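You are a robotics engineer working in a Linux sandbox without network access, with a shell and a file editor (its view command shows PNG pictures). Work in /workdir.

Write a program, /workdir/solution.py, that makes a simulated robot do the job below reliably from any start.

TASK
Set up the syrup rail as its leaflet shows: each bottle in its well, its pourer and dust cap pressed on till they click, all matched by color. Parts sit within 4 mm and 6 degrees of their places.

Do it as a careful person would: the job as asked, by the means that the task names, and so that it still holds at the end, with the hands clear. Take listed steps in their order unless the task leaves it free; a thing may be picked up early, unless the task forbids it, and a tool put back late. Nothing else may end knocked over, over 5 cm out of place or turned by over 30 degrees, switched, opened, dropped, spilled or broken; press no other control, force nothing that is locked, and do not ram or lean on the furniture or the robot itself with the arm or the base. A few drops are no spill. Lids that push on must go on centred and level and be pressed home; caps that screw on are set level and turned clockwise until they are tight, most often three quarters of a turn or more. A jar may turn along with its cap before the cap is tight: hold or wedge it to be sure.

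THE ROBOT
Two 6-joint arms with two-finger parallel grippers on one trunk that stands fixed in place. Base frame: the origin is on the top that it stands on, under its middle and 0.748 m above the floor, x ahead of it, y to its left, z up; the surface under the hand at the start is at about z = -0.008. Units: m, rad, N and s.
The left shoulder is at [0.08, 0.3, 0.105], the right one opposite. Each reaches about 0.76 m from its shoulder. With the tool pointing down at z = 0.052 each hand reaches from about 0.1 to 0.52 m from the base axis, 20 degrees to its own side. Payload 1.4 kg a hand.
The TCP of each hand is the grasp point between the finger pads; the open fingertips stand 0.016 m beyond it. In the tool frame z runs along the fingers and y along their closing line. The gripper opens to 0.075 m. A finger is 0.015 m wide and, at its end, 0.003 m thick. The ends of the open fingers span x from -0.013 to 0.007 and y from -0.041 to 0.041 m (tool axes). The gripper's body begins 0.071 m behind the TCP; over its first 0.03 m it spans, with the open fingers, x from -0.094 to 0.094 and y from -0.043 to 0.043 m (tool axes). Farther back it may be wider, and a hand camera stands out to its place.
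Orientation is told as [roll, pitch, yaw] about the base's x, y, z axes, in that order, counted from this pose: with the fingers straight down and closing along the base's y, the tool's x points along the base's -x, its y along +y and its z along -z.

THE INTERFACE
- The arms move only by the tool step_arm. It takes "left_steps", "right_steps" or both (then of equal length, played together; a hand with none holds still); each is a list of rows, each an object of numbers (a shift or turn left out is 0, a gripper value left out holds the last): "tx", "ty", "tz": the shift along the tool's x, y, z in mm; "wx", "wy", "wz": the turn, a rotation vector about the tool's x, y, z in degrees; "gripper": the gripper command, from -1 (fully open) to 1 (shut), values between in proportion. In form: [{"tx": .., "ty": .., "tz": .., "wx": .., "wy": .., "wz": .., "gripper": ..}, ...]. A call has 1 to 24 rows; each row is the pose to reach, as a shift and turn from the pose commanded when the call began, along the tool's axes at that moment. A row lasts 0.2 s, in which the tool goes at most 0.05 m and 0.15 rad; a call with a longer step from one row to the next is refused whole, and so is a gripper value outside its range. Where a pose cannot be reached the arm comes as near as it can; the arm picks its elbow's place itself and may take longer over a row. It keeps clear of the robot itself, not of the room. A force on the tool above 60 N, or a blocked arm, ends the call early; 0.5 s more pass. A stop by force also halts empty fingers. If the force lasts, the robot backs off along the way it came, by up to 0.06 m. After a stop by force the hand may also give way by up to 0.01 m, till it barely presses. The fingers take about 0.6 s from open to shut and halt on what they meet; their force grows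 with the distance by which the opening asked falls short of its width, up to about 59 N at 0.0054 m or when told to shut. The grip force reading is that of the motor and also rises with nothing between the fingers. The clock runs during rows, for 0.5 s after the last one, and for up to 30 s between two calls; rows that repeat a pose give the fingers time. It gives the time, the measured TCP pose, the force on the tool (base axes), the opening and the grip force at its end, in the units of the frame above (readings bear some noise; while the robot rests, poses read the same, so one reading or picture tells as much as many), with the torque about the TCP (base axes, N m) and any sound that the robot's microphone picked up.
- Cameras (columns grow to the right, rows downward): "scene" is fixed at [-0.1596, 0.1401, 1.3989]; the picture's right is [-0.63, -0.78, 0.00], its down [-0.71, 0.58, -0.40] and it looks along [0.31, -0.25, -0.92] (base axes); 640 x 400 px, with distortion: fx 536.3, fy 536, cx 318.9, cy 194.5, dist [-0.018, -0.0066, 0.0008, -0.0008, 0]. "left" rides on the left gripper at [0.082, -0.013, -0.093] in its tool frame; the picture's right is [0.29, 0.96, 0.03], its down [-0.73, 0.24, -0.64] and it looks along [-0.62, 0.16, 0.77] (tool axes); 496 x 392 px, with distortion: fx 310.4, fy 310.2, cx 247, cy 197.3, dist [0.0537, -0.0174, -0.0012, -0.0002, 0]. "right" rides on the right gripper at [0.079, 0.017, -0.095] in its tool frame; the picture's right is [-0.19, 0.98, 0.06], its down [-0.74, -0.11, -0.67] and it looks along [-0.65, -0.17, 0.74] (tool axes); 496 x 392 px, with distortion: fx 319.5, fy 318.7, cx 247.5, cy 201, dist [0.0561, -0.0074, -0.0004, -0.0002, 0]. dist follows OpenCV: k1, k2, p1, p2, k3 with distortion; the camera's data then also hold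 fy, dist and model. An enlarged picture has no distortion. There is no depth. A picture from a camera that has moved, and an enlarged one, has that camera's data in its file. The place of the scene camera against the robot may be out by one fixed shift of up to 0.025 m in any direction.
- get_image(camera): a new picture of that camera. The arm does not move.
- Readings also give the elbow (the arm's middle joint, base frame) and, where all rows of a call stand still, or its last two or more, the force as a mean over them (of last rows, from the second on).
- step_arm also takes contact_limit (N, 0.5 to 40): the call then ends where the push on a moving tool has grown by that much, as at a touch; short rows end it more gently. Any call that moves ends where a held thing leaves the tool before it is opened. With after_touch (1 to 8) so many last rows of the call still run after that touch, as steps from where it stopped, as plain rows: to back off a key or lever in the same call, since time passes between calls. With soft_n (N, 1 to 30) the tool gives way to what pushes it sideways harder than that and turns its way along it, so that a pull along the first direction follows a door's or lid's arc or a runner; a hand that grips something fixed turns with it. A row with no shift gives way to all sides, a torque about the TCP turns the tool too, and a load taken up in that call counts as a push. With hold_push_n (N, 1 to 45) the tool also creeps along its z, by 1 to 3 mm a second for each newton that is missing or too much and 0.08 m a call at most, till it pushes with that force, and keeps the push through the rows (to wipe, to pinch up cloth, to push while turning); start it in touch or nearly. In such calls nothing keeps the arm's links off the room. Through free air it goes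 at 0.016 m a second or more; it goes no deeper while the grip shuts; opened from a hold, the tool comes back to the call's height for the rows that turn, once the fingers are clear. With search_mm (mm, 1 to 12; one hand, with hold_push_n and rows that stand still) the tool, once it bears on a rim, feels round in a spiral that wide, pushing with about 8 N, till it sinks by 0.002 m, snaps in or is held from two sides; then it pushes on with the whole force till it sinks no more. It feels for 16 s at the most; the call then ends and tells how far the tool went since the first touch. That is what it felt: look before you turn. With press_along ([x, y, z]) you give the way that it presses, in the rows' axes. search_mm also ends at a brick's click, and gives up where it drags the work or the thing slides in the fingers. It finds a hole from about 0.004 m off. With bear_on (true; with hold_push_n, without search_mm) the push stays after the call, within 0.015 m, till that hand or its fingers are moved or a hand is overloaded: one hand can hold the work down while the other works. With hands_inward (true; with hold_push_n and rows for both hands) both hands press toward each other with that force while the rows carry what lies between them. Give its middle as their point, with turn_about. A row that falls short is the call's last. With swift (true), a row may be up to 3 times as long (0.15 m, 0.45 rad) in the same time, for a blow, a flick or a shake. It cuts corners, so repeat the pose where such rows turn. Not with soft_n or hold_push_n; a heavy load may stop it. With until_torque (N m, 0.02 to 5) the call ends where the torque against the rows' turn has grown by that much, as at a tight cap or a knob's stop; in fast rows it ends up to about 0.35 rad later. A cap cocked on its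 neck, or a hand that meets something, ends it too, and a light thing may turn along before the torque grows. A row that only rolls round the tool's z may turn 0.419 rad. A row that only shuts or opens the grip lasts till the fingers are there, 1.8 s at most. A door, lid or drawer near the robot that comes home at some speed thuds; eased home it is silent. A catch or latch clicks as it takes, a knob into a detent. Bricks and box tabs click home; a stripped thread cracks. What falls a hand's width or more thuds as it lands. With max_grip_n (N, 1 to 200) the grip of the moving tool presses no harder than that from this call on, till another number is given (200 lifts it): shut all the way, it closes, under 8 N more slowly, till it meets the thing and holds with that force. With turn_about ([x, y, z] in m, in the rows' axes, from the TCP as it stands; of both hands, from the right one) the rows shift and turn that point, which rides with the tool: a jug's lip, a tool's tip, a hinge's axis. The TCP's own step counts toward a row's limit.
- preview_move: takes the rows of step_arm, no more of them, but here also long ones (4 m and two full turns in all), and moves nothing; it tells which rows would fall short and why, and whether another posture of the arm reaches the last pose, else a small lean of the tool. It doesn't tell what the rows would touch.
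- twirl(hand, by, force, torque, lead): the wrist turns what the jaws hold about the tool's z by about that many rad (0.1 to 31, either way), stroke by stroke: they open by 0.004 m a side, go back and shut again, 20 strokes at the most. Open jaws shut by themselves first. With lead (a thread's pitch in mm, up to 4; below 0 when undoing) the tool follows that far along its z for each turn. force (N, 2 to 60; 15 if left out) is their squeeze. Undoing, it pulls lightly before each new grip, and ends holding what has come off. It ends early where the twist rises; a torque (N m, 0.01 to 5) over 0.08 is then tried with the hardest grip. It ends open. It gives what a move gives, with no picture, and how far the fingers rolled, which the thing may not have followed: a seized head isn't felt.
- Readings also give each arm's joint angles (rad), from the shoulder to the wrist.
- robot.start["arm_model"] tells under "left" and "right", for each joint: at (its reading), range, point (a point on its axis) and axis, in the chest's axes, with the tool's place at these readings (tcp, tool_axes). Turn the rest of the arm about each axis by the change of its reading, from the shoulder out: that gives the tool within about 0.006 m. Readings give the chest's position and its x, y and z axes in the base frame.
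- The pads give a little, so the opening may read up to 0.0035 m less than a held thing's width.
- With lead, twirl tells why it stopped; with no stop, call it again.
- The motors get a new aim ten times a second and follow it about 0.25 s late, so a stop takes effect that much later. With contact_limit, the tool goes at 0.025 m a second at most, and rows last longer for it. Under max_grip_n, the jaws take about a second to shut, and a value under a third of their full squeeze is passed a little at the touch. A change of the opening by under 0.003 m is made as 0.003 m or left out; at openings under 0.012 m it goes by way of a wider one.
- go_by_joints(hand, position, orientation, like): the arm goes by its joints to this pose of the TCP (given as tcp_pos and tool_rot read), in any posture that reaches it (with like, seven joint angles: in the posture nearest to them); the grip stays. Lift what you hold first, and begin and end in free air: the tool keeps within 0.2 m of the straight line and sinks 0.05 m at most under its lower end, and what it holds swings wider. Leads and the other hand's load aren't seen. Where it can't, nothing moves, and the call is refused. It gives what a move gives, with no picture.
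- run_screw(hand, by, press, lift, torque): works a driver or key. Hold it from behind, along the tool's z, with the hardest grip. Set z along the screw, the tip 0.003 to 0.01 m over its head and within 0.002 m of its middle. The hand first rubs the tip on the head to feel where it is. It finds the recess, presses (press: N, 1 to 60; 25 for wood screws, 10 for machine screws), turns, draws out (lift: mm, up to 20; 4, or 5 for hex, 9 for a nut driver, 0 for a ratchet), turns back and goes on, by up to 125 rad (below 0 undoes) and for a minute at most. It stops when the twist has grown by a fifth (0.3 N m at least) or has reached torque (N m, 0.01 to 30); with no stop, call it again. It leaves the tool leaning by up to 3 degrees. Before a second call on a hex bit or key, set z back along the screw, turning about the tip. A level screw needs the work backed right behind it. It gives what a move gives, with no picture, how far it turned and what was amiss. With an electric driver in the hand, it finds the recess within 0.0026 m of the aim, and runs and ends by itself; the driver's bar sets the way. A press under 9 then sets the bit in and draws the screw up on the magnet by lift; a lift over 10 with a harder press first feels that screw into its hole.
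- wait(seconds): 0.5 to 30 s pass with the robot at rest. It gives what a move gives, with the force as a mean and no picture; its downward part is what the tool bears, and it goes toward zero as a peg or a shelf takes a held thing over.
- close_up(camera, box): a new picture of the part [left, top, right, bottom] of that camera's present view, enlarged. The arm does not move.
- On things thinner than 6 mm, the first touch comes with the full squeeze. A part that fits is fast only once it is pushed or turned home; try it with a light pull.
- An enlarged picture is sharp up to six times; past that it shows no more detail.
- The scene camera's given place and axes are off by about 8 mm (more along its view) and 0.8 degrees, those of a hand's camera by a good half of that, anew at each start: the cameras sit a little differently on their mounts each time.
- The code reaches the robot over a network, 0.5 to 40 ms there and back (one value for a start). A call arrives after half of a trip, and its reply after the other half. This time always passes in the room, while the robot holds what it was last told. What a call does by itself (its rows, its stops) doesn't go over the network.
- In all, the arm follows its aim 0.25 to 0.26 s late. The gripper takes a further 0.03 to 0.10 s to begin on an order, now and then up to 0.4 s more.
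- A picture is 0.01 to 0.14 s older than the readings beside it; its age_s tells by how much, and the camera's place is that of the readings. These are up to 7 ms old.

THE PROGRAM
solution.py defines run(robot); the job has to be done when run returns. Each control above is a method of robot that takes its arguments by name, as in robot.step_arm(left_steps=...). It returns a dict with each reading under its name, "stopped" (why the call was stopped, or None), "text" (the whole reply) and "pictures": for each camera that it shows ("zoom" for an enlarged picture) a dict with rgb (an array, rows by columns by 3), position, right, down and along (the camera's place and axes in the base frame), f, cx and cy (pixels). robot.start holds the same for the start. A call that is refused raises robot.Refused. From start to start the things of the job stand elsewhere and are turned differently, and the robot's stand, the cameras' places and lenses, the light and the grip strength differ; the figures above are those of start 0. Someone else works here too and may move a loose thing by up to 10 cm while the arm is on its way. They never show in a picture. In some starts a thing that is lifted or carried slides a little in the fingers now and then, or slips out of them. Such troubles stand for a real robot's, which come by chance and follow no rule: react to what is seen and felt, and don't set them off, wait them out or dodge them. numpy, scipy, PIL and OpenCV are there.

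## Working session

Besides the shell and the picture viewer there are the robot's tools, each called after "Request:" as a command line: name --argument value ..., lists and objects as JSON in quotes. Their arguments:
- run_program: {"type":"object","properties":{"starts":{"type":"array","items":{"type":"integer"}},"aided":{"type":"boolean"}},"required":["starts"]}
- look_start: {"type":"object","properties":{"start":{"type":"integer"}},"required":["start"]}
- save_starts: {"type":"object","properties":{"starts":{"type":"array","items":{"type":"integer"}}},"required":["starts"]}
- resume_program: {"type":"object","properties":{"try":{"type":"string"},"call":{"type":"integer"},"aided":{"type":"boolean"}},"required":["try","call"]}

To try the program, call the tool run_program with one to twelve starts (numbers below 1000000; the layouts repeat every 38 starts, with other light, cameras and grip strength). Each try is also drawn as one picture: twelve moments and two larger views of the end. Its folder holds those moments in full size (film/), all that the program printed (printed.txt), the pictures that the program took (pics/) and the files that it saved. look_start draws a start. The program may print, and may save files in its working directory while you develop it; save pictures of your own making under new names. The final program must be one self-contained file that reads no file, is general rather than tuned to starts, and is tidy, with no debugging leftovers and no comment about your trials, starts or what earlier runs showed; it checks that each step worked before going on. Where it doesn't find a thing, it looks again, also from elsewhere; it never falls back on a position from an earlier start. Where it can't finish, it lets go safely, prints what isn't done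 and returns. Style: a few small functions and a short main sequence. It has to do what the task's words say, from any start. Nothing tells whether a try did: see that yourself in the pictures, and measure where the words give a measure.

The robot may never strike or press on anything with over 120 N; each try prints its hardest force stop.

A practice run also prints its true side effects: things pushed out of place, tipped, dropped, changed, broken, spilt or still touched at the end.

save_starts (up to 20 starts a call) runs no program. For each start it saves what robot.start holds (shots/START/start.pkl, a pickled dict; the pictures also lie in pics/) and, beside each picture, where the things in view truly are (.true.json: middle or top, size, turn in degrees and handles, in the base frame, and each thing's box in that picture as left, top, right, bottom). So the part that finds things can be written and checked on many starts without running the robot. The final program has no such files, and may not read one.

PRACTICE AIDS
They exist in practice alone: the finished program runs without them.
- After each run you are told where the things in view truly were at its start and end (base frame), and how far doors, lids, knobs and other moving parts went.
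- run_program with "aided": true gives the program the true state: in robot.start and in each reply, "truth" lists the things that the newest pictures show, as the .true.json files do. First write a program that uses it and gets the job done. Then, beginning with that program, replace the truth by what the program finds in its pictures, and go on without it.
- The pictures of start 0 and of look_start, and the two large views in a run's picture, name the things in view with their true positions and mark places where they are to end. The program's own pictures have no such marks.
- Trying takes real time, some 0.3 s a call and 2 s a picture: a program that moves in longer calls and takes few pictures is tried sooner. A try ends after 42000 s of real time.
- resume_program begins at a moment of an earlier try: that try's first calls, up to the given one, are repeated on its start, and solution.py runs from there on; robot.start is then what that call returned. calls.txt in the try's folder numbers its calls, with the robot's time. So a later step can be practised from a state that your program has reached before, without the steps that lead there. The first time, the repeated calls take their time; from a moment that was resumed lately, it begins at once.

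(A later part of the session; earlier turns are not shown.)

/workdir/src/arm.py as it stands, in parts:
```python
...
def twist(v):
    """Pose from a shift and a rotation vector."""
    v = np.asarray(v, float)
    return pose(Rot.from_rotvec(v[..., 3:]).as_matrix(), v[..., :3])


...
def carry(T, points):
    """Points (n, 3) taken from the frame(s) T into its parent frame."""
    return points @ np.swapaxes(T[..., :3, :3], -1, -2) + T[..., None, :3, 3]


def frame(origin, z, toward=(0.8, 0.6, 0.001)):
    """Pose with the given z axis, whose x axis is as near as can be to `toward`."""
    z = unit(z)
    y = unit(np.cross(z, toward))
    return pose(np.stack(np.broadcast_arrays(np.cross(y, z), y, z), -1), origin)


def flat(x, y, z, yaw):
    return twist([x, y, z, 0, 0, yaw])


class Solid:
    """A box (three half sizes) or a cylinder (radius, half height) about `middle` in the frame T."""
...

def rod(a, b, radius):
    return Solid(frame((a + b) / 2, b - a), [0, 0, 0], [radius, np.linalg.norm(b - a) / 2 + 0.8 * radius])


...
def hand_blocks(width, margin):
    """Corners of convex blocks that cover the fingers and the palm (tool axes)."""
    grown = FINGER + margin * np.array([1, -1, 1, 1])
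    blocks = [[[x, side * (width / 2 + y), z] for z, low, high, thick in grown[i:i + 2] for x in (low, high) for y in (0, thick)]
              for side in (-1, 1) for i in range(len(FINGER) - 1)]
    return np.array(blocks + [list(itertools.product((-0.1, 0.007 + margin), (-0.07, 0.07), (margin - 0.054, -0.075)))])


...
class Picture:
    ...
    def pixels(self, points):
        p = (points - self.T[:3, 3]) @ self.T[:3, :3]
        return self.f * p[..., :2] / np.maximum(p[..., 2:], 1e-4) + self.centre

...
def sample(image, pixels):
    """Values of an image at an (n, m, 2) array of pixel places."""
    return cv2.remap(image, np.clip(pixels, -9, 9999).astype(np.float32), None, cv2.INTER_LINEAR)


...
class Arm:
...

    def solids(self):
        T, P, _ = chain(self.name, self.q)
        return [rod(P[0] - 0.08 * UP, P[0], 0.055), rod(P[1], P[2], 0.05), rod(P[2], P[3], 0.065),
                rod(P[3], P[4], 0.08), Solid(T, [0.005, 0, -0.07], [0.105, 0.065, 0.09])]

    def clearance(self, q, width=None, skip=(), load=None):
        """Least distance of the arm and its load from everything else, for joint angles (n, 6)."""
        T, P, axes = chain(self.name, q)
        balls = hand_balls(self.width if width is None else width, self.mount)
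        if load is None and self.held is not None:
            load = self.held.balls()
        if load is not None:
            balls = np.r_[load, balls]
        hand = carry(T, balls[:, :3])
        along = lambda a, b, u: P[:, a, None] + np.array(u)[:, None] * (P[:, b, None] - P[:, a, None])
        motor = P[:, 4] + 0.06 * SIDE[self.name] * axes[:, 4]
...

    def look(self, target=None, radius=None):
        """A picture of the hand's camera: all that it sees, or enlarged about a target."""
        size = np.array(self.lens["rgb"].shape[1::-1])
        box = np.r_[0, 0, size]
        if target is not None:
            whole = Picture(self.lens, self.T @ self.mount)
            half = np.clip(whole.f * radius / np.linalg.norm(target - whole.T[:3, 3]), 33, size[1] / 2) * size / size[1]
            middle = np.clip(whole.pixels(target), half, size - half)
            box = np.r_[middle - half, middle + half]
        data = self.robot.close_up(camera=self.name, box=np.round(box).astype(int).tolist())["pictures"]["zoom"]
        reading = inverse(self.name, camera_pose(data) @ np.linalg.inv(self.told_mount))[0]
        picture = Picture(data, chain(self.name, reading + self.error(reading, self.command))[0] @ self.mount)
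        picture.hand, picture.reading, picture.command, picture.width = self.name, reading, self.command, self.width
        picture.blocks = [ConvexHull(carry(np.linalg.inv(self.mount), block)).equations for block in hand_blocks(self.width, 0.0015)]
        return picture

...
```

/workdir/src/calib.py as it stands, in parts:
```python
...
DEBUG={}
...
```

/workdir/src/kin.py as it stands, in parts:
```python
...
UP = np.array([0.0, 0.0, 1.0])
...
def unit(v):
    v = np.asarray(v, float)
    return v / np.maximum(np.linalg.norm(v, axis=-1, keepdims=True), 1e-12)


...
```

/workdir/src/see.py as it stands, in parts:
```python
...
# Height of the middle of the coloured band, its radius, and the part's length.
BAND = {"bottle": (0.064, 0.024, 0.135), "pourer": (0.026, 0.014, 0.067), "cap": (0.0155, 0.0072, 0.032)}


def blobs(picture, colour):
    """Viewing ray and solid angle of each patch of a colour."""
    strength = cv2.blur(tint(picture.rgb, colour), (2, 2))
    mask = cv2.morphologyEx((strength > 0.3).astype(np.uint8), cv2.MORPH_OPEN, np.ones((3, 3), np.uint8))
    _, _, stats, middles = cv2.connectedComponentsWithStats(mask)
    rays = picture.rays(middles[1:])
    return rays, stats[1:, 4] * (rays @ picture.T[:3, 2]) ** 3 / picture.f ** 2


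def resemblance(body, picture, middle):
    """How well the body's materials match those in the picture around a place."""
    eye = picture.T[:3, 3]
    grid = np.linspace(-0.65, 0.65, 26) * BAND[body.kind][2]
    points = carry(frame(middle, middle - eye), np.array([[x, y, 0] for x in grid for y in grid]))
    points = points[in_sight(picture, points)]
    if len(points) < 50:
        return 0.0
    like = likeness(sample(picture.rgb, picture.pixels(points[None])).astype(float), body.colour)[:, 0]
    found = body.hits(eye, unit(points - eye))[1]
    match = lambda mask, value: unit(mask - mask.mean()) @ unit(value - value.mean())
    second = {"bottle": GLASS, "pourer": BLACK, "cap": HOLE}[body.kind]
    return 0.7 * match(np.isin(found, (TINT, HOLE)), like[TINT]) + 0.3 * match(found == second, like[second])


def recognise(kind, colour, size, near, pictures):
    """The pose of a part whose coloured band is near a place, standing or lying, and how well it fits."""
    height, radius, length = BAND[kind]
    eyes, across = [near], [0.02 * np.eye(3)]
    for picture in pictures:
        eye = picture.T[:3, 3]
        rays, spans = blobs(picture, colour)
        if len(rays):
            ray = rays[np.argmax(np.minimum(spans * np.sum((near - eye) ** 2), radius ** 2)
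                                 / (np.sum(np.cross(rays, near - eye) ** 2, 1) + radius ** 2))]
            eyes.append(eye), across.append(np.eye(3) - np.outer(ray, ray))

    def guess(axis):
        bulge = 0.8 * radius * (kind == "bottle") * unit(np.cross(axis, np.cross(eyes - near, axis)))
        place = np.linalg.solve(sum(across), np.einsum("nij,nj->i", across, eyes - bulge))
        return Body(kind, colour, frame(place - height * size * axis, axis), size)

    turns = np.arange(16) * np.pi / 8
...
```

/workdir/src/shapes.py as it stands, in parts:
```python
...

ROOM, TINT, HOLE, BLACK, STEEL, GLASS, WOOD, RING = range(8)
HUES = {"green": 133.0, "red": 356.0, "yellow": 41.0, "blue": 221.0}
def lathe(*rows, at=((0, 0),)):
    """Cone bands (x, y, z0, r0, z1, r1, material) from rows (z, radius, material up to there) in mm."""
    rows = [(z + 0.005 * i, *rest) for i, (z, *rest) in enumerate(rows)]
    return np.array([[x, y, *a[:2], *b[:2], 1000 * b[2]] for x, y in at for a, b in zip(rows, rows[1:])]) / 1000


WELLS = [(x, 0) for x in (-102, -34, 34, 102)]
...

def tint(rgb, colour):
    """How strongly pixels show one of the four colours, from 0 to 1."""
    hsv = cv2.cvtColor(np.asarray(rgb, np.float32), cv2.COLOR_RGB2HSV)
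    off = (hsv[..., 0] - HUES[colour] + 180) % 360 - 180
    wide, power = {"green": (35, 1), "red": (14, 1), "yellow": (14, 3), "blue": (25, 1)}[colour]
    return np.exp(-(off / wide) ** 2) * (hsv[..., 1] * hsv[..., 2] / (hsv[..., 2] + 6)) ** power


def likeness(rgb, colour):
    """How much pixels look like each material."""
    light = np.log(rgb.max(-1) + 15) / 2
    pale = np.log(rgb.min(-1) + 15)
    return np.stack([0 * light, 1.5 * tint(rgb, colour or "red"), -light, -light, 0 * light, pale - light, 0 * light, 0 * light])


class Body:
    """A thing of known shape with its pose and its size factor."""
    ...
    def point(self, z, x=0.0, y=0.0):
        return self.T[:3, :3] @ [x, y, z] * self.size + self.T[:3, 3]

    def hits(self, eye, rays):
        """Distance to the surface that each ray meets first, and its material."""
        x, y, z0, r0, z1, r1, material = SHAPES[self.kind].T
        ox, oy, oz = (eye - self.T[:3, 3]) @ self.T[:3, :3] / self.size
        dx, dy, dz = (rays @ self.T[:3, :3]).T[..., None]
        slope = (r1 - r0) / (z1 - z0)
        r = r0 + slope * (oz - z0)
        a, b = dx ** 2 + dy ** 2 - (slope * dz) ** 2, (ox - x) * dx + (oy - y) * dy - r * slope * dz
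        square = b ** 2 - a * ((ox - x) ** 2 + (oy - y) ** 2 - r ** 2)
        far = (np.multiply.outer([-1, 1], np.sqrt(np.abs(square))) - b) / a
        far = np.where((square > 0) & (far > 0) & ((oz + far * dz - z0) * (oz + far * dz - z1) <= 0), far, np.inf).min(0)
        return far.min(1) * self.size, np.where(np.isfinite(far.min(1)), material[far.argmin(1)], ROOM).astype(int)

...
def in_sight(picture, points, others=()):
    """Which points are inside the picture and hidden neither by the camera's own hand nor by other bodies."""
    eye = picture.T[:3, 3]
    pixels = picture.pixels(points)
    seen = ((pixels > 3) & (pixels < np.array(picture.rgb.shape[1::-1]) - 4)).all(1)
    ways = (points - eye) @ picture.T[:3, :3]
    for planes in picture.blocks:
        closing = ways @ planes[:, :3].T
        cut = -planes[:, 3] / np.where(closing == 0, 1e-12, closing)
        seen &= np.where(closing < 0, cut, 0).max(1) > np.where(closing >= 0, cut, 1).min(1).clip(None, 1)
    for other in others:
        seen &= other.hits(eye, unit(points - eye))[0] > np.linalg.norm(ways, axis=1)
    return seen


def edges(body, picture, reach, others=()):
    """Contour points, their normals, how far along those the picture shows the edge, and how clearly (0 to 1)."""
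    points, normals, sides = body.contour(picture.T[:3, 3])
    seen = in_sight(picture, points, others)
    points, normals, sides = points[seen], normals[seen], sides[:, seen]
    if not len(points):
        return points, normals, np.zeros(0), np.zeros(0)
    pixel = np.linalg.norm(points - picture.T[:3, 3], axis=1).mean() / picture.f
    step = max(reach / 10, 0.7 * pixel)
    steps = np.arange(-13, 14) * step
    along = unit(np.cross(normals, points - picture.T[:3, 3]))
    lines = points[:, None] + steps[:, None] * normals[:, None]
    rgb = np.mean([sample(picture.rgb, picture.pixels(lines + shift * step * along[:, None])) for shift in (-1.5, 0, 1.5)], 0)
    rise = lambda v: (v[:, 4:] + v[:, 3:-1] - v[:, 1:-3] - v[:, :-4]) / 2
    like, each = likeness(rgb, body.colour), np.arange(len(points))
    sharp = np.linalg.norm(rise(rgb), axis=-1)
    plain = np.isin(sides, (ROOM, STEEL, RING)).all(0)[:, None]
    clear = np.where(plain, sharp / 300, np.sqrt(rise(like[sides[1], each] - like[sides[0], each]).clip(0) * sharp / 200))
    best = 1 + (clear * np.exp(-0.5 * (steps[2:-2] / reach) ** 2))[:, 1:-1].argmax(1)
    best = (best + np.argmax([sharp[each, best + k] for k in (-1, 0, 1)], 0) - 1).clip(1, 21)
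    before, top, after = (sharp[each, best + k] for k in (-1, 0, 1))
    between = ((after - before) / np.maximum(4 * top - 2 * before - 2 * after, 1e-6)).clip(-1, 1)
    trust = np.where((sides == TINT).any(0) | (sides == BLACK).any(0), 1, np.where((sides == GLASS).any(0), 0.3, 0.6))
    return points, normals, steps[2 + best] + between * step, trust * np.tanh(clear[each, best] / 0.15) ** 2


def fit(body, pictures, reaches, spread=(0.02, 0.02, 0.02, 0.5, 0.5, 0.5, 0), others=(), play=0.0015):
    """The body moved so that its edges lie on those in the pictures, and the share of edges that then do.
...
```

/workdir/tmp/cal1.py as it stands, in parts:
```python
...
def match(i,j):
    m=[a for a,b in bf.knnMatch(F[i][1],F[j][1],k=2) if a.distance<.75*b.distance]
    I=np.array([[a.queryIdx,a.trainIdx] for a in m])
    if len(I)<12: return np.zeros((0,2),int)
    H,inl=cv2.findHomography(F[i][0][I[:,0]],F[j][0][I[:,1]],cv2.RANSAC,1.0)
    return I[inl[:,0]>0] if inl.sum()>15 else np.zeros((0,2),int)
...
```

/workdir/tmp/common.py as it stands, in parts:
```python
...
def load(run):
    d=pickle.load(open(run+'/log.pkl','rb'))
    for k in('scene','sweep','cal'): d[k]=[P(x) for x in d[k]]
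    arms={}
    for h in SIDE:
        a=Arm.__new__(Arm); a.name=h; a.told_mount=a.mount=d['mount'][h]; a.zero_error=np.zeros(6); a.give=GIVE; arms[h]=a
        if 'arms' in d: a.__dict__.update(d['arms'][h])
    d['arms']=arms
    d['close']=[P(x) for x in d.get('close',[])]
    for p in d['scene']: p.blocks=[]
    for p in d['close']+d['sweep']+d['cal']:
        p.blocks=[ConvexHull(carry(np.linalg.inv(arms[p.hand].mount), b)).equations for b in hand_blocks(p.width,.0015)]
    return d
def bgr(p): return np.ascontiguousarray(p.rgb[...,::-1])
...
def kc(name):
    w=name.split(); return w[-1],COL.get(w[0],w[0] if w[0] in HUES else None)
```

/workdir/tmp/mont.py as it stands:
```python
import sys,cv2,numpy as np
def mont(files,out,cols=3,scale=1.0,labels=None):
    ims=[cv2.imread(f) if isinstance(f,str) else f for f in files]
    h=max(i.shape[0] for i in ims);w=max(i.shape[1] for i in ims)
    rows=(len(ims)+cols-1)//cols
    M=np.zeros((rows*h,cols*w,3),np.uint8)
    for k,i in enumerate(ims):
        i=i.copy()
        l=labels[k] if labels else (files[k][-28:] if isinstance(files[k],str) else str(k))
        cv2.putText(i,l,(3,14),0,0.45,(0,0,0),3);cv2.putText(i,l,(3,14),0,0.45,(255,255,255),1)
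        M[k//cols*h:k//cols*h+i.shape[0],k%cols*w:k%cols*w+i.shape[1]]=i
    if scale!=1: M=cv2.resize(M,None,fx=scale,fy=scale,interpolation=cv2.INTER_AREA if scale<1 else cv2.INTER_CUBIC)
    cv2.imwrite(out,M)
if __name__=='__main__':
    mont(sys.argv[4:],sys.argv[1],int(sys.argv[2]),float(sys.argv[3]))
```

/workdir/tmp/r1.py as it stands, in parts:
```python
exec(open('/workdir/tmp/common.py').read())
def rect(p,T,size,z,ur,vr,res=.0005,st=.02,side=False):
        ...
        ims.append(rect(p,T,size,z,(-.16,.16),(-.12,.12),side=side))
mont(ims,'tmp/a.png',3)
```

```bash
cd /workdir && python3 - <<'EOF'
import re
s=open('src/arm.py').read()
s=s.replace('''def rod(a, b''','''class Hull:
    """The convex solid around some corners."""

    def __init__(self, corners):
        self.planes = np.unique(ConvexHull(corners).equations.round(7), axis=0)

    def distance(self, points):
        return (points @ self.planes[:, :3].T + self.planes[:, 3]).max(-1)

    def hides(self, eye, points):
        closing = (points - eye) @ self.planes[:, :3].T + 1e-15
        cut = -(self.planes[:, :3] @ eye + self.planes[:, 3]) / closing
        return np.where(closing < 0, cut, 0).max(-1) < np.where(closing > 0, cut, 1).min(-1)


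def rod(a, b''')
s=s.replace('''        picture.blocks = [ConvexHull(carry(np.linalg.inv(self.mount), block)).equations for block in hand_blocks(self.width, 0.0015)]
''','''        picture.blocks = [Hull(carry(picture.T @ np.linalg.inv(self.mount), block)) for block in hand_blocks(self.width, margin)]
''').replace("def look(self, target=None, radius=None):","def look(self, target=None, radius=None, margin=0.0015):")
open('src/arm.py','w').write(s)

s=open('src/shapes.py').read()
a=s.index("ROOM, TINT"); b=s.index("HUES =")
s=s[:a]+"ROOM, TINT, HOLE, BLACK, STEEL, GLASS, LIP, WOOD = range(8)\n"+s[b:]
a=s.index("WELLS ="); b=s.index("def tint")
s=s[:a]+'''WELLS = [(x, 0) for x in (-105, -35, 35, 105)]
RINGS = [(x, 55) for x in (-87, -29, 29, 87)]
PEGS = [(x, -55) for x in (-87, -29, 29, 87)]
SHAPES = {
    "bottle": lathe((0, 0), (0, 22, GLASS), (3, 24, GLASS), (40, 24.25, GLASS), (88, 24.25, TINT), (92, 24, GLASS), (102, 21, GLASS),
                    (113, 12.5, GLASS), (135, 12.5, GLASS), (135, 9.5, LIP), (112, 9, GLASS)),
    "pourer": lathe((0, 0), (0, 7, BLACK), (2.6, 8.5, BLACK), (19.2, 8.5, BLACK), (19.2, 13, TINT), (20.2, 14, TINT), (30.2, 14, TINT),
                    (31.2, 13, TINT), (31.3, 5.8, TINT), (41, 5.8, STEEL), (41, 3.4, STEEL), (65, 3.2, STEEL), (66.9, 2.3, STEEL),
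                    (66.9, 0, STEEL)),
    "cap": lathe((26, 0), (26, 3.5, HOLE), (2, 3.3, HOLE), (0, 5.5, TINT), (0, 7.17, TINT), (26.6, 7.17, TINT), (30, 6.55, TINT),
                 (31.9, 4.2, TINT), (31.9, 0, TINT)),
    "rail": lathe((45, 34), (45, 24.6, WOOD), (10, 24.6, BLACK), (10, 0, LIP), at=WELLS),
    "board": np.r_[lathe((8, 14), (28, 14, HOLE), (28, 8.8, WOOD), (8, 8.8, BLACK), (8, 0, BLACK), at=RINGS),
                   lathe((8, 3.3), (17, 3.3, HOLE), (17, 0, WOOD), at=PEGS)],
}
# The same things for keeping clear of them: middle and half sizes of cylinders and boxes, in mm.
BULK = {
    "bottle": [((0, 0, 53), (24, 53)), ((0, 0, 120), (13, 15))],
    "pourer": [((0, 0, 10), (8.6, 10)), ((0, 0, 25), (14, 6)), ((0, 0, 49), (4.5, 18))],
    "cap": [((0, 0, 16), (7.2, 16))],
    "rail": [((0, 0, 22), (145, 42, 23))],
    "board": [((0, 0, 4), (120, 100, 4))] + [((*at, 18), (14, 10)) for at in RINGS] + [((*at, 12), (3.3, 5)) for at in PEGS],
}


'''+s[b:]
s=s.replace("pale - light, 0 * light, 0 * light])","pale - light, pale - light, 0 * light])")
s=s.replace('''    ways = (points - eye) @ picture.T[:3, :3]
    for planes in picture.blocks:
        closing = ways @ planes[:, :3].T
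        cut = -planes[:, 3] / np.where(closing == 0, 1e-12, closing)
        seen &= np.where(closing < 0, cut, 0).max(1) > np.where(closing >= 0, cut, 1).min(1).clip(None, 1)
''','''    for block in picture.blocks:
        seen &= ~block.hides(eye, points)
''').replace("np.linalg.norm(ways, axis=1)","np.linalg.norm(points - eye, axis=1)")
s=s.replace("(ROOM, STEEL, RING)","(ROOM, STEEL, WOOD)")
s=s.replace('''    trust = np.where((sides == TINT).any(0) | (sides == BLACK).any(0), 1, np.where((sides == GLASS).any(0), 0.3, 0.6))
    return points, normals, steps[2 + best] + between * step, trust * np.tanh(clear[each, best] / 0.15) ** 2''','''    return points, normals, steps[2 + best] + between * step, np.tanh(clear[each, best] / 0.15) ** 2''')
s=s.replace('''    def hits(self''','''    def solids(self):
        return [Solid(self.T, np.array(middle) * self.size / 1000, np.array(half) * self.size / 1000) for middle, half in BULK[self.kind]]

    def balls(self):
        """Balls (x, y, z, radius) that fill a part."""
        return np.array([[*self.point((middle[2] + z) / 1000), r * self.size / 1000] for middle, (r, half) in BULK[self.kind]
                         for z in np.linspace(-1, 1, 4) * max(half - 0.8 * r, 0)])

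    def lowest(self):
        """The point on which a part rests."""
        _, _, z, r = SHAPES[self.kind].T[:4]
        rim = self.T[:3, 3] + self.size * (z[:, None] * self.T[:3, 2] + r[:, None] * frame(UP, self.T[:3, 2], -UP)[:3, 0])
        return rim[rim[:, 2].argmin()]

    def hits(self''')
open('src/shapes.py','w').write(s)

s=open('src/see.py').read()
a=s.index("    mask = cv2.morph"); b=s.index("def resemblance")
s=s[:a]+'''    masks = [cv2.morphologyEx((strength > level).astype(np.uint8), cv2.MORPH_OPEN, np.ones((3, 3))) for level in (0.25, 0.38, 0.52)]
    found = np.concatenate([np.c_[middles, stats[:, 4]][1:] for _, _, stats, middles in map(cv2.connectedComponentsWithStats, masks)])
    rays = picture.rays(found[:, :2])
    return rays, found[:, 2] * (rays @ picture.T[:3, 2]) ** 3 / picture.f ** 2


'''+s[b:]
s=s.replace('''            ray = rays[np.argmax(np.minimum(spans * np.sum((near - eye) ** 2), radius ** 2)
                                 / (np.sum(np.cross(rays, near - eye) ** 2, 1) + radius ** 2))]''','''            ray = rays[np.argmin(np.abs(np.log(spans * np.sum((near - eye) ** 2) / PATCH[kind]))
                                 + np.log(np.sum(np.cross(rays, near - eye) ** 2, 1) + 0.3 * PATCH[kind]))]''')
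s=s.replace('''"pourer": (0.026, 0.014, 0.067), "cap": (0.0155, 0.0072, 0.032)}
''','''"pourer": (0.0252, 0.014, 0.067), "cap": (0.0155, 0.0072, 0.032)}
PATCH = {"bottle": 0.0023, "pourer": 0.00042, "cap": 0.00042}
''')
open('src/see.py','w').write(s)

s=open('tmp/common.py').read()
s=s.replace("ConvexHull(carry(np.linalg.inv(arms[p.hand].mount), b)).equations","Hull(carry(p.T@np.linalg.inv(arms[p.hand].mount), b))")
open('tmp/common.py','w').write(s)
EOF
cat >> src/see.py <<'EOF'


def sightings(pictures, colour, table, known):
    """Places on the table where the pictures agree on a patch of a colour, with its area and those pictures."""
    eyes, rays, spans, owner = [], [], [], []
    for i, picture in enumerate(pictures):
        eye = picture.T[:3, 3]
        ray, span = blobs(picture, colour)
        far = (table + 0.02 - eye[2]) / np.minimum(ray[:, 2], -0.01)
        good = (far < 0.9) & (np.abs(np.log(span * far ** 2 / 0.0007)) < 2.3) & in_sight(picture, eye + far[:, None] * ray, known)
        eyes += [eye] * good.sum()
        owner += [i] * good.sum()
        rays += list(ray[good])
        spans += list(span[good])
    if not rays:
        return []
    eyes, rays, spans, owner = map(np.array, (eyes, rays, spans, owner))
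    places = np.concatenate([eyes + (table + z - eyes[:, 2:]) / rays[:, 2:] * rays for z in (0.014, 0.005, 0.024, 0.035, 0.05, 0.062, 0.075)])
    ways = places[:, None] - eyes
    areas = spans * (ways ** 2).sum(-1)
    near = np.exp(-(np.cross(ways, rays) ** 2).sum(-1) / (0.007 ** 2 + 0.15 * areas))
    visible = np.array([in_sight(picture, places, known) for picture in pictures]).T
    found = []
    for _ in range(8):
        votes = np.array([(near * (owner == i)).max(1) for i in range(len(pictures))]).T
        best = np.argmax((votes - 0.3 * visible).sum(1))
        witnesses = [p for p, vote in zip(pictures, votes[best]) if vote > 0.2]
        if not witnesses:
            break
        witnesses.sort(key=lambda p: -np.linalg.norm((p.T[:3, 3] - places[best]) * [1.5, 1.5, 1]))
        used = near[best] > 0.15
        found.append((places[best], np.percentile(areas[best, used], 80), witnesses[-3:]))
        near[:, used] = 0
    return found


def find_parts(pictures, colour, table, size, known):
    """The best match for each kind of part of one colour."""
    matches = [(*recognise(kind, colour, size, place, witnesses), n)
               for n, (place, area, witnesses) in enumerate(sightings(pictures, colour, table, known))
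               for kind in BAND if 0.15 < area / PATCH[kind] < 2.5]
    parts, taken = {}, set()
    for body, score, n in sorted(matches, key=lambda match: -match[1]):
        if score > 0.04 and body.kind not in parts and n not in taken:
            parts[body.kind] = body
            body.score = score
            taken.add(n)
    DEBUG['m']=matches
    return parts.values()


# ---------------------------------------------------------------- recognising the rail and the board

CELL = 0.002
GROUND = np.stack(np.meshgrid(np.arange(-0.08, 0.76, CELL), np.arange(-0.88, 0.8, CELL), [0.0]), -1)[:, :, 0]


def from_above(picture, z):
    """The picture laid out on a level plane, and a mask of where it shows that plane."""
    coarse = GROUND[::4, ::4] + z * UP
    seen = in_sight(picture, coarse.reshape(-1, 3)).reshape(coarse.shape[:2]) & (unit(picture.T[:3, 3] - coarse)[..., 2] > 0.45)
    seen = cv2.resize(cv2.erode(seen.astype(np.uint8), np.ones((3, 3))), GROUND.shape[1::-1])
    return sample(picture.rgb, picture.pixels(GROUND + z * UP)).astype(np.float32), seen


def find_row(kind, pictures, table, size):
    """The rail or the pourer board, by its row of four round openings, and how well it fits."""
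    holes, radius, top = {"rail": (WELLS, 0.0246, 0.045), "board": (RINGS, 0.0088, 0.028)}[kind]
    around = np.add.outer(1j * np.arange(-18, 19), np.arange(-18, 19)) * CELL
    ring = np.exp(-((np.abs(around) - radius * size) / 0.003) ** 2 + 2j * np.angle(around))
    total, count = 0.0, 0.7
    for picture in pictures:
        rgb, seen = from_above(picture, table + top * size)
        light = np.log(rgb.sum(-1) + 40)
        slope = cv2.Sobel(light, -1, 1, 0) + 1j * cv2.Sobel(light, -1, 0, 1)
        field = seen * slope ** 2 / (np.abs(slope) ** 2 + 0.3)
        roundness = cv2.filter2D(field.real, -1, ring.real) + cv2.filter2D(field.imag, -1, ring.imag)
        total, count = total + cv2.dilate(roundness, np.ones((7, 7))) * seen, count + seen
    votes = cv2.GaussianBlur(total / count, (0, 0), 2)
    peaks = np.argwhere(votes == cv2.dilate(votes, np.ones((15, 15))))
    peaks = peaks[np.argsort(-votes[tuple(peaks.T)])[:30]]
    pitch = (holes[1][0] - holes[0][0]) * size / 1000
    rows = np.array([a + np.outer(np.arange(4) - i, b - a) / (j - i) for a, b in itertools.permutations(peaks, 2)
                     for i, j in itertools.combinations(range(4), 2) if abs(np.linalg.norm(b - a) * CELL / (j - i) / pitch - 1) < 0.13])
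    if not len(rows):
        return None, 0.0
    found = []
    for row in rows[np.argsort(-np.sqrt(sample(votes, rows[..., ::-1]).clip(0)).sum(1))[:4]]:
        ends = sample(GROUND, row[None, [0, 3], ::-1])[0]
        T = frame(ends.mean(0) + table * UP, UP, ends[1] - ends[0]) @ twist([0, -holes[0][1] * size / 1000, 0, 0, 0, 0])
        views = sorted(pictures, key=lambda p: in_sight(p, np.linspace(*ends, 8) + (table + top) * UP).sum()
                       / np.linalg.norm(p.T[:3, 3] - ends.mean(0)))[-4:]
        found.append(fit(Body(kind, None, T, size), views, (0.012, 0.01, 0.008, 0.005, 0.003, 0.003),
                         (0.02, 0.02, 0.02, 0.005, 0.005, 0.2, 0.05 * (kind == "rail")), play=0.003))
    return max(found, key=lambda match: match[1])
EOF
cat > tmp/s1.py <<'EOF'
exec(open('/workdir/tmp/common.py').read())
for s in sys.argv[1].split(','):
    d=load(f'runs/009_start{s}'); tr=d['truth']; size=tr['syrup rail']['size'][0]/.29
    L=tr['syrup rail leaflet']; pts=d['pts']; c=np.median(pts,0)
    n=np.linalg.svd(pts-pts.mean(0),full_matrices=False)[2][2]; n*=np.sign(n[2])
    F=frame(c,n,UP); loc=carry(np.linalg.inv(F),pts); Lc=carry(np.linalg.inv(F),np.array([L['centre']]))[0]
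    u=np.percentile(loc[:,1],[.2,99.8])-Lc[1]
    print(s,'leaf u/half',u/L['size'][0]*2,'z',np.percentile(pts[:,2],[.2,99.8])/L['size'][2],'lean %.1f'%np.degrees(np.arcsin(n[2])),'centre behind %.3f'%Lc[2])
    FL=flat(*L['centre'][:2],0,np.radians(L['yaw'])); w,dp,h=L['size']
    H=Hull(carry(FL,np.array([[x*w/2,y,z] for x in(-1,1) for y,z in((-dp/2,-.01),(dp/2,-.01),(dp/2,h),(dp/2-.04,h))])))
    for p in d['sweep']: p.blocks.append(H)
    t0=time.time()
    rail,sc=find_row('rail',d['sweep'],-.005,1.0); t=tr['syrup rail']
    yaw=lambda b:np.degrees(np.arctan2(b.T[1,0],b.T[0,0]))
    print('  rail %.2f'%sc,(rail.point(.0225)-t['centre'])*1000,'yaw %.1f/%d'%(yaw(rail),t['yaw']),'size %.3f/%.3f'%(rail.size,size),end=' ')
    b,sc=find_row('board',d['sweep'],rail.T[2,3],rail.size); t=tr['pourer board']
    print('  board %.2f'%sc,(b.point(.014)-t['centre'])*1000,'yaw %.1f/%d'%(yaw(b),t['yaw']),'%.1fs'%(time.time()-t0))
    out=[]
    for col in HUES:
        got={b.kind:b for b in find_parts(d['sweep'],col,rail.T[2,3],rail.size,[])}
        for n,t in tr.items():
            k,c=kc(n)
            if c==col and k in BAND:
                if k not in got: out.append(f'{col} {k} MISSING'); continue
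                e=np.linalg.norm(got[k].point(BAND[k][2]/2)-t['centre']); dt=abs(np.degrees(np.arccos(got[k].T[2,2]))-t['tilt'])
                out.append(f'{col[0]}{k[0]} {got[k].score:.2f}'+(f' BAD {e*1000:.0f}mm {dt:.0f}deg' if e>.025 or dt>15 else ''))
        out.append('(%.2f)'%max([0]+[m[1] for m in DEBUG['m'] if m[0] not in got.values()]))
    print('  ',' '.join(out),'%.1fs'%(time.time()-t0))
EOF
python3 tmp/s1.py 3,6,7,9,12,16,17,19,23,27
```

```text
3 leaf u/half [-0.89  1.  ] z [0.03 0.97] lean 30.6 centre behind -0.013
  rail 0.53 [ 1.02  5.43 -2.36] yaw 102.0/-79 size 0.941/0.938   board 0.35 [ 4.69  4.36 -0.79] yaw -78.0/-79 2.3s
   green bottle MISSING gp 0.13 gc 0.28 (0.08) rb 0.32 rp 0.18 rc 0.30 (0.12) yb 0.15 yp 0.25 yc 0.17 BAD 183mm 9deg (0.17) bb 0.17 BAD 21mm 177deg bp 0.33 bc 0.31 (0.08) 12.6s
6 leaf u/half [-0.97  0.94] z [0.02 0.94] lean 30.8 centre behind -0.022
  rail 0.51 [-13.19   0.34   2.34] yaw 178.1/178 size 1.057/1.062   board 0.47 [-23.09   2.59  -0.83] yaw -77.3/-77 2.1s
   gb 0.31 gp 0.19 gc 0.06 BAD 422mm 2deg (0.06) rb 0.61 rp 0.43 rc 0.29 (0.28) yb 0.20 yp 0.12 yc 0.37 BAD 18mm 72deg (0.18) bb 0.21 bp 0.33 bc 0.35 (0.18) 10.3s
7 leaf u/half [-0.99  0.9 ] z [0.05 0.97] lean 30.6 centre behind -0.032
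  rail 0.51 [-16.13  -0.8    3.14] yaw 19.0/20 size 0.998/1.003   board 0.31 [ 73.8  -49.08   1.65] yaw 67.0/-112 2.2s
   gb 0.26 gp 0.07 BAD 32mm 147deg gc 0.27 (0.09) red bottle MISSING rp 0.27 BAD 26mm 5deg rc 0.35 (0.22) yb 0.31 yp 0.24 yc 0.25 BAD 227mm 29deg (0.25) bb 0.23 bp 0.15 bc 0.25 BAD 25mm 2deg (0.07) 10.9s
9 leaf u/half [-0.91  0.94] z [0.02 0.95] lean 30.8 centre behind -0.014
  rail 0.54 [ 7.89 -1.92 -4.63] yaw -165.9/14 size 1.021/1.024   board 0.43 [107.16 -43.94  -2.76] yaw 67.5/-113 2.1s
   gb 0.17 gp 0.11 gc 0.23 (0.06) rb 0.26 rp 0.20 rc 0.25 (0.07) yb 0.22 BAD 17mm 179deg yp 0.32 yc 0.35 BAD 7mm 30deg (0.23) bb 0.33 bp 0.19 bc 0.27 (0.17) 10.7s
12 leaf u/half [-0.9   0.97] z [0.05 0.96] lean 30.8 centre behind -0.025
  rail 0.62 [-5.05  0.89  3.15] yaw 127.1/-53 size 1.007/1.010   board 0.36 [-9.21  1.27  2.83] yaw -90.2/-90 2.2s
   green bottle MISSING gp 0.31 gc 0.31 (0.11) rb 0.25 rp 0.11 BAD 15mm 138deg rc 0.37 (0.12) yb 0.37 yp 0.34 yc 0.18 (0.37) bb 0.37 bp 0.39 bc 0.32 (0.12) 10.4s
16 leaf u/half [-0.84  1.03] z [0.01 0.93] lean 31.2 centre behind -0.013
  rail 0.12 [ 51.05 261.66  -7.14] yaw -86.9/-89 size 0.967/0.997   board 0.48 [110.19   0.01   5.1 ] yaw 85.7/-96 2.0s
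   gb 0.36 green pourer MISSING gc 0.04 BAD 333mm 10deg (0.10) rb 0.33 rp 0.35 rc 0.27 (0.08) yb 0.25 BAD 11mm 179deg yp 0.24 yc 0.20 (0.11) bb 0.27 bp 0.27 bc 0.30 (0.21) 7.1s
17 leaf u/half [-0.81  0.99] z [0.02 0.95] lean 30.9 centre behind -0.015
  rail 0.53 [ 3.03  1.48 -3.8 ] yaw 89.0/-91 size 0.939/0.934   board 0.41 [101.35   0.99  -7.17] yaw 90.0/-90 2.1s
   gb 0.29 gp 0.17 gc 0.24 (0.09) rb 0.46 rp 0.31 rc 0.32 (0.15) yb 0.14 yp 0.17 yc 0.16 (0.17) bb 0.31 bp 0.21 bc 0.46 (0.24) 7.6s
19 leaf u/half [-1.    0.89] z [0.04 0.95] lean 31.1 centre behind -0.024
  rail 0.54 [-7.92 -8.43  2.5 ] yaw 99.0/-80 size 1.012/1.014   board 0.48 [-19.06  -9.08   1.09] yaw -88.9/-88 2.1s
   green bottle MISSING gp 0.26 gc 0.27 (0.14) rb 0.39 rp 0.35 rc 0.30 (0.21) yb 0.13 yellow pourer MISSING yellow cap MISSING (0.04) bb 0.33 BAD 13mm 171deg bp 0.38 bc 0.34 (0.20) 10.9s
23 leaf u/half [-1.    0.89] z [-0.    0.93] lean 31.1 centre behind -0.009
  rail 0.52 [ 2.57 -8.39 -3.81] yaw 96.1/-82 size 1.082/1.079   board 0.38 [-10.03 -10.23  -5.43] yaw -78.9/-78 2.1s
   green bottle MISSING gp 0.16 gc 0.29 (0.11) red bottle MISSING rp 0.23 rc 0.36 (0.09) yb 0.38 yp 0.25 yc 0.28 BAD 159mm 0deg (0.22) bb 0.17 bp 0.20 bc 0.36 (0.09) 16.3s
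27 leaf u/half [-0.92  0.94] z [0.01 0.94] lean 31.1 centre behind -0.042
  rail 0.50 [-20.    -2.33  -0.48] yaw -75.1/105 size 0.978/0.976   board 0.45 [ 79.18 -15.25  -1.15] yaw 81.8/-98 2.1s
   gb 0.28 gp 0.29 gc 0.24 BAD 25mm 2deg (0.21) rb 0.30 rp 0.30 rc 0.37 (0.24) yb 0.25 yp 0.28 yc 0.10 (0.09) bb 0.37 bp 0.33 bc 0.24 (0.12) 10.9s
```

```bash
cd /workdir && cat > tmp/s2.py <<'EOF'
exec(open('/workdir/tmp/common.py').read())
ims=[]
for s in (3,6,7,9,12,16,17,19,23,27):
    d=load(f'runs/009_start{s}'); tr=d['truth']; size=tr['syrup rail']['size'][0]/.29
    L=tr['syrup rail leaflet']
    FL=flat(*L['centre'][:2],0,np.radians(L['yaw'])); w,dp,h=L['size']
    H=Hull(carry(FL,np.array([[x*w/2,y,z] for x in(-1,1) for y,z in((-dp/2,-.01),(dp/2,-.01),(dp/2,h),(dp/2-.04,h))])))
    for p in d['sweep']: p.blocks.append(H)
    row=[]
    for place,area,w in sightings(d['sweep'],'yellow',-.005,[]):
        p=w[-1]; g=np.linspace(-.05,.05,110); F=frame(place,place-p.T[:3,3])
        X=place+g[:,None,None]*F[:3,1]+g[:,None]*F[:3,0]
        im=sample(p.rgb,p.pixels(X)); hsv=np.median(cv2.cvtColor(im[52:58,52:58].astype(np.float32),cv2.COLOR_RGB2HSV).reshape(-1,3),0)
        im=cv2.resize(np.ascontiguousarray(im[...,::-1]),(170,170)); cv2.putText(im,'%d %.2f %d a%d'%(*hsv,area*1e6),(2,164),0,.45,(255,255,255),1); row.append(im)
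    ims+=row+[np.zeros((170,170,3),np.uint8)]*(8-len(row))
mont(ims,'tmp/a.png',8,labels=['']*80)
EOF
python3 tmp/s2.py
```

```text
(no output)
```

View /workdir/tmp/a.png

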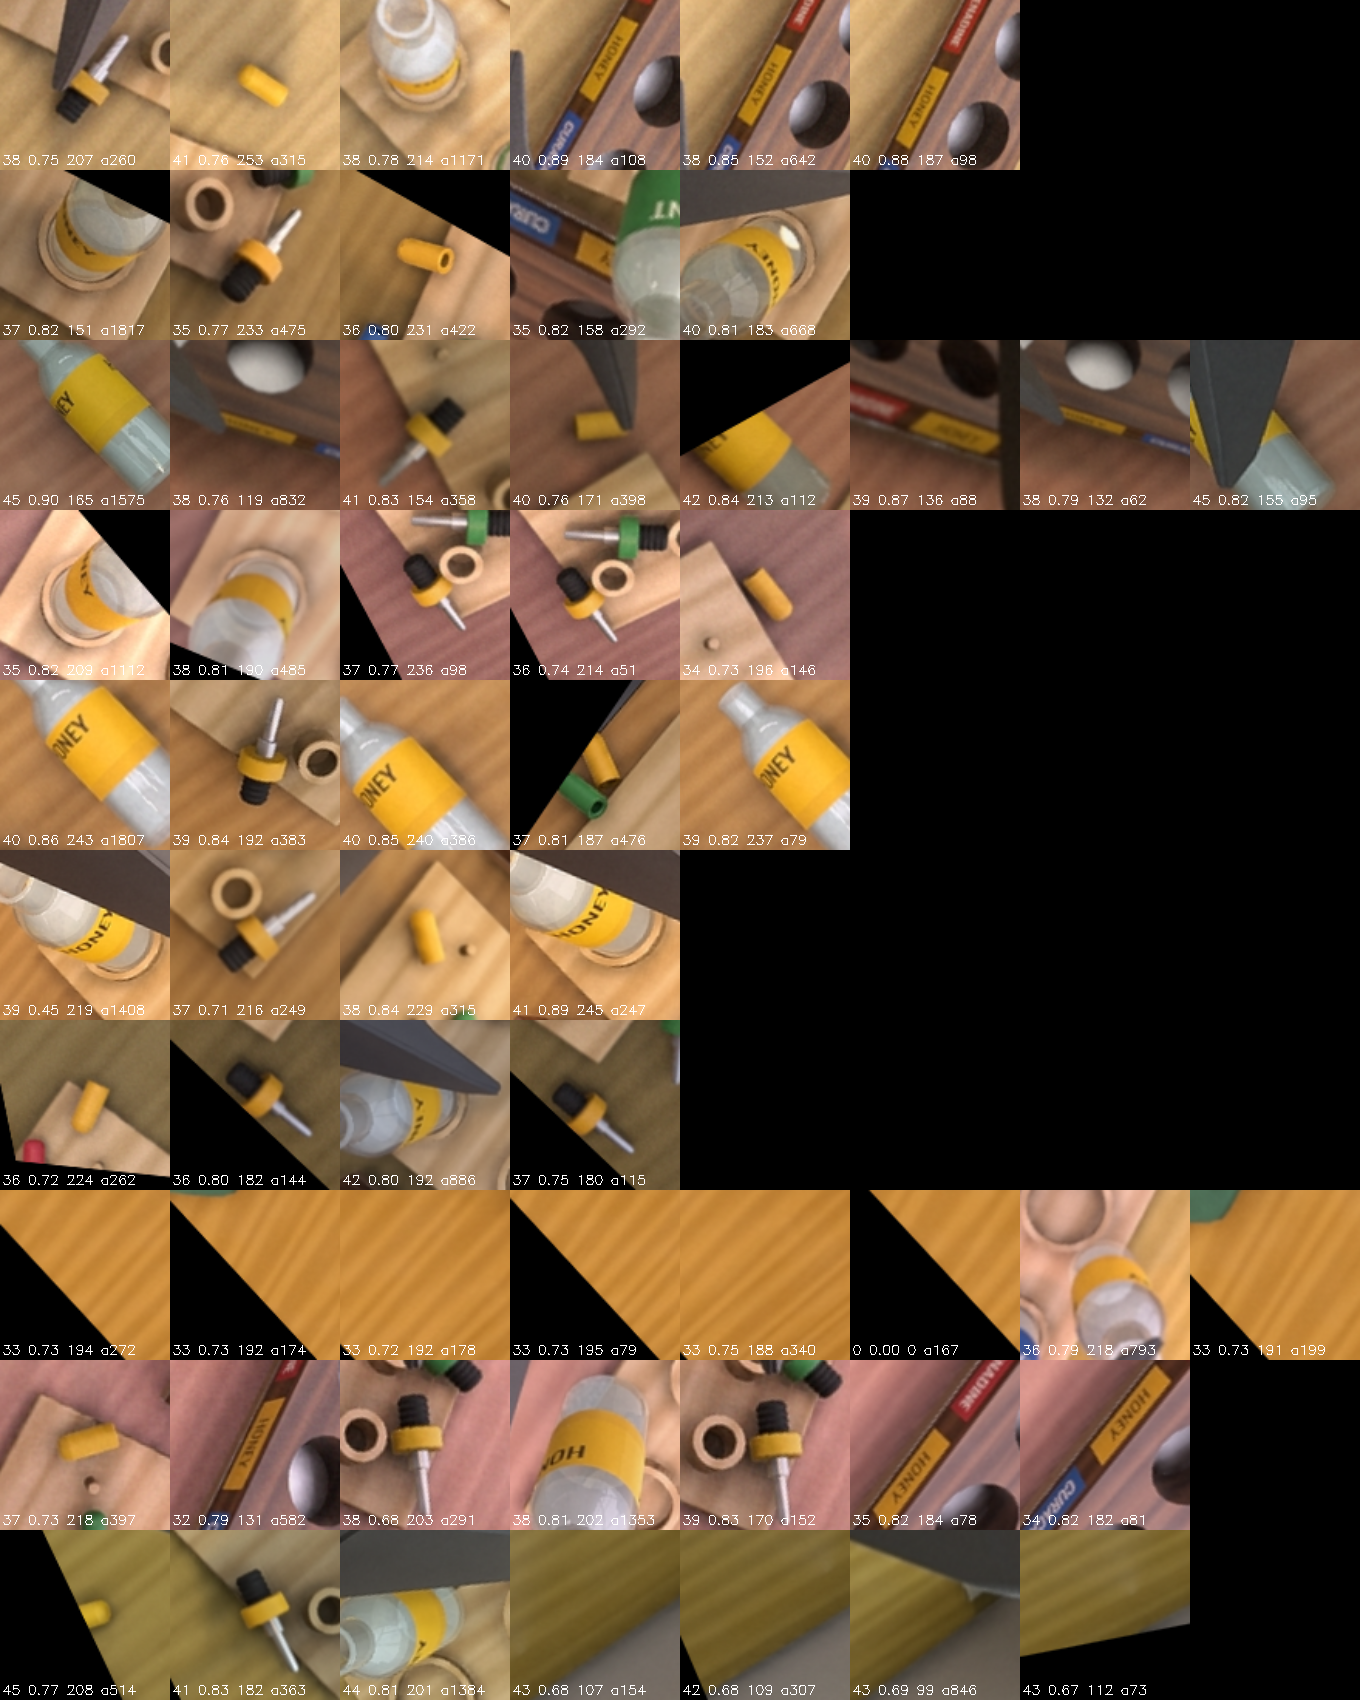

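```bash
cd /workdir && cat > tmp/s3.py <<'EOF'
exec(open('/workdir/tmp/common.py').read())
ims=[]
for s in (19,27,12,16):
    d=load(f'runs/009_start{s}')
    for n in('yellow pourer','yellow dust cap'):
        p=[p for p in d['close'] if p.name==n][0]
        rgb=cv2.blur(p.rgb.astype(np.float32),(3,3)); t=tint(rgb,'yellow')
        R,G,B=rgb.transpose(2,0,1)
        hsv=cv2.cvtColor(rgb,cv2.COLOR_RGB2HSV)
        m=t>np.percentile(t,97); print(s,n,np.median(rgb[m],0),np.median(hsv[m],0),'bg',np.median(rgb.reshape(-1,3),0),np.median(hsv.reshape(-1,3),0))
        g=lambda x:cv2.cvtColor((x.clip(0,1)*255).astype(np.uint8),cv2.COLOR_GRAY2BGR)
        ims+=[bgr(p),g(t*1.3),g((np.minimum(G,.8*R)-1.3*B)/(R+100)*2.3)]
mont(ims,'tmp/a.png',6,.6)
EOF
python3 tmp/s3.py
```

```text
19 yellow pourer [227.56 142.78  48.33] [ 32.24   0.78 227.56] bg [185.   129.89  64.78] [ 32.47   0.64 185.  ]
19 yellow dust cap [245.67 159.5   45.44] [ 34.18   0.81 245.67] bg [214.44 157.22 126.33] [ 18.05   0.38 214.44]
27 yellow pourer [161.44 119.56  26.56] [ 41.73   0.83 161.44] bg [121.11 105.78  63.11] [ 41.18   0.43 121.11]
27 yellow dust cap [155.22 123.44  24.44] [ 45.33   0.84 155.22] bg [135.33 115.67  58.22] [ 44.6    0.54 135.33]
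12 yellow pourer [196.67 140.89  28.78] [ 39.76   0.85 196.67] bg [157.44 115.33  70.78] [ 30.71   0.45 157.44]
12 yellow dust cap [141.39  94.89  21.89] [ 37.63   0.84 141.39] bg [137.67 104.56  61.11] [ 31.19   0.55 137.78]
16 yellow pourer [222.22 157.11  46.22] [ 37.85   0.79 222.22] bg [166.67 117.89  63.22] [ 31.3    0.6  166.67]
16 yellow dust cap [218.67 153.78  25.89] [ 39.74   0.88 218.67] bg [187.56 144.11  80.67] [ 32.21   0.54 187.56]
```

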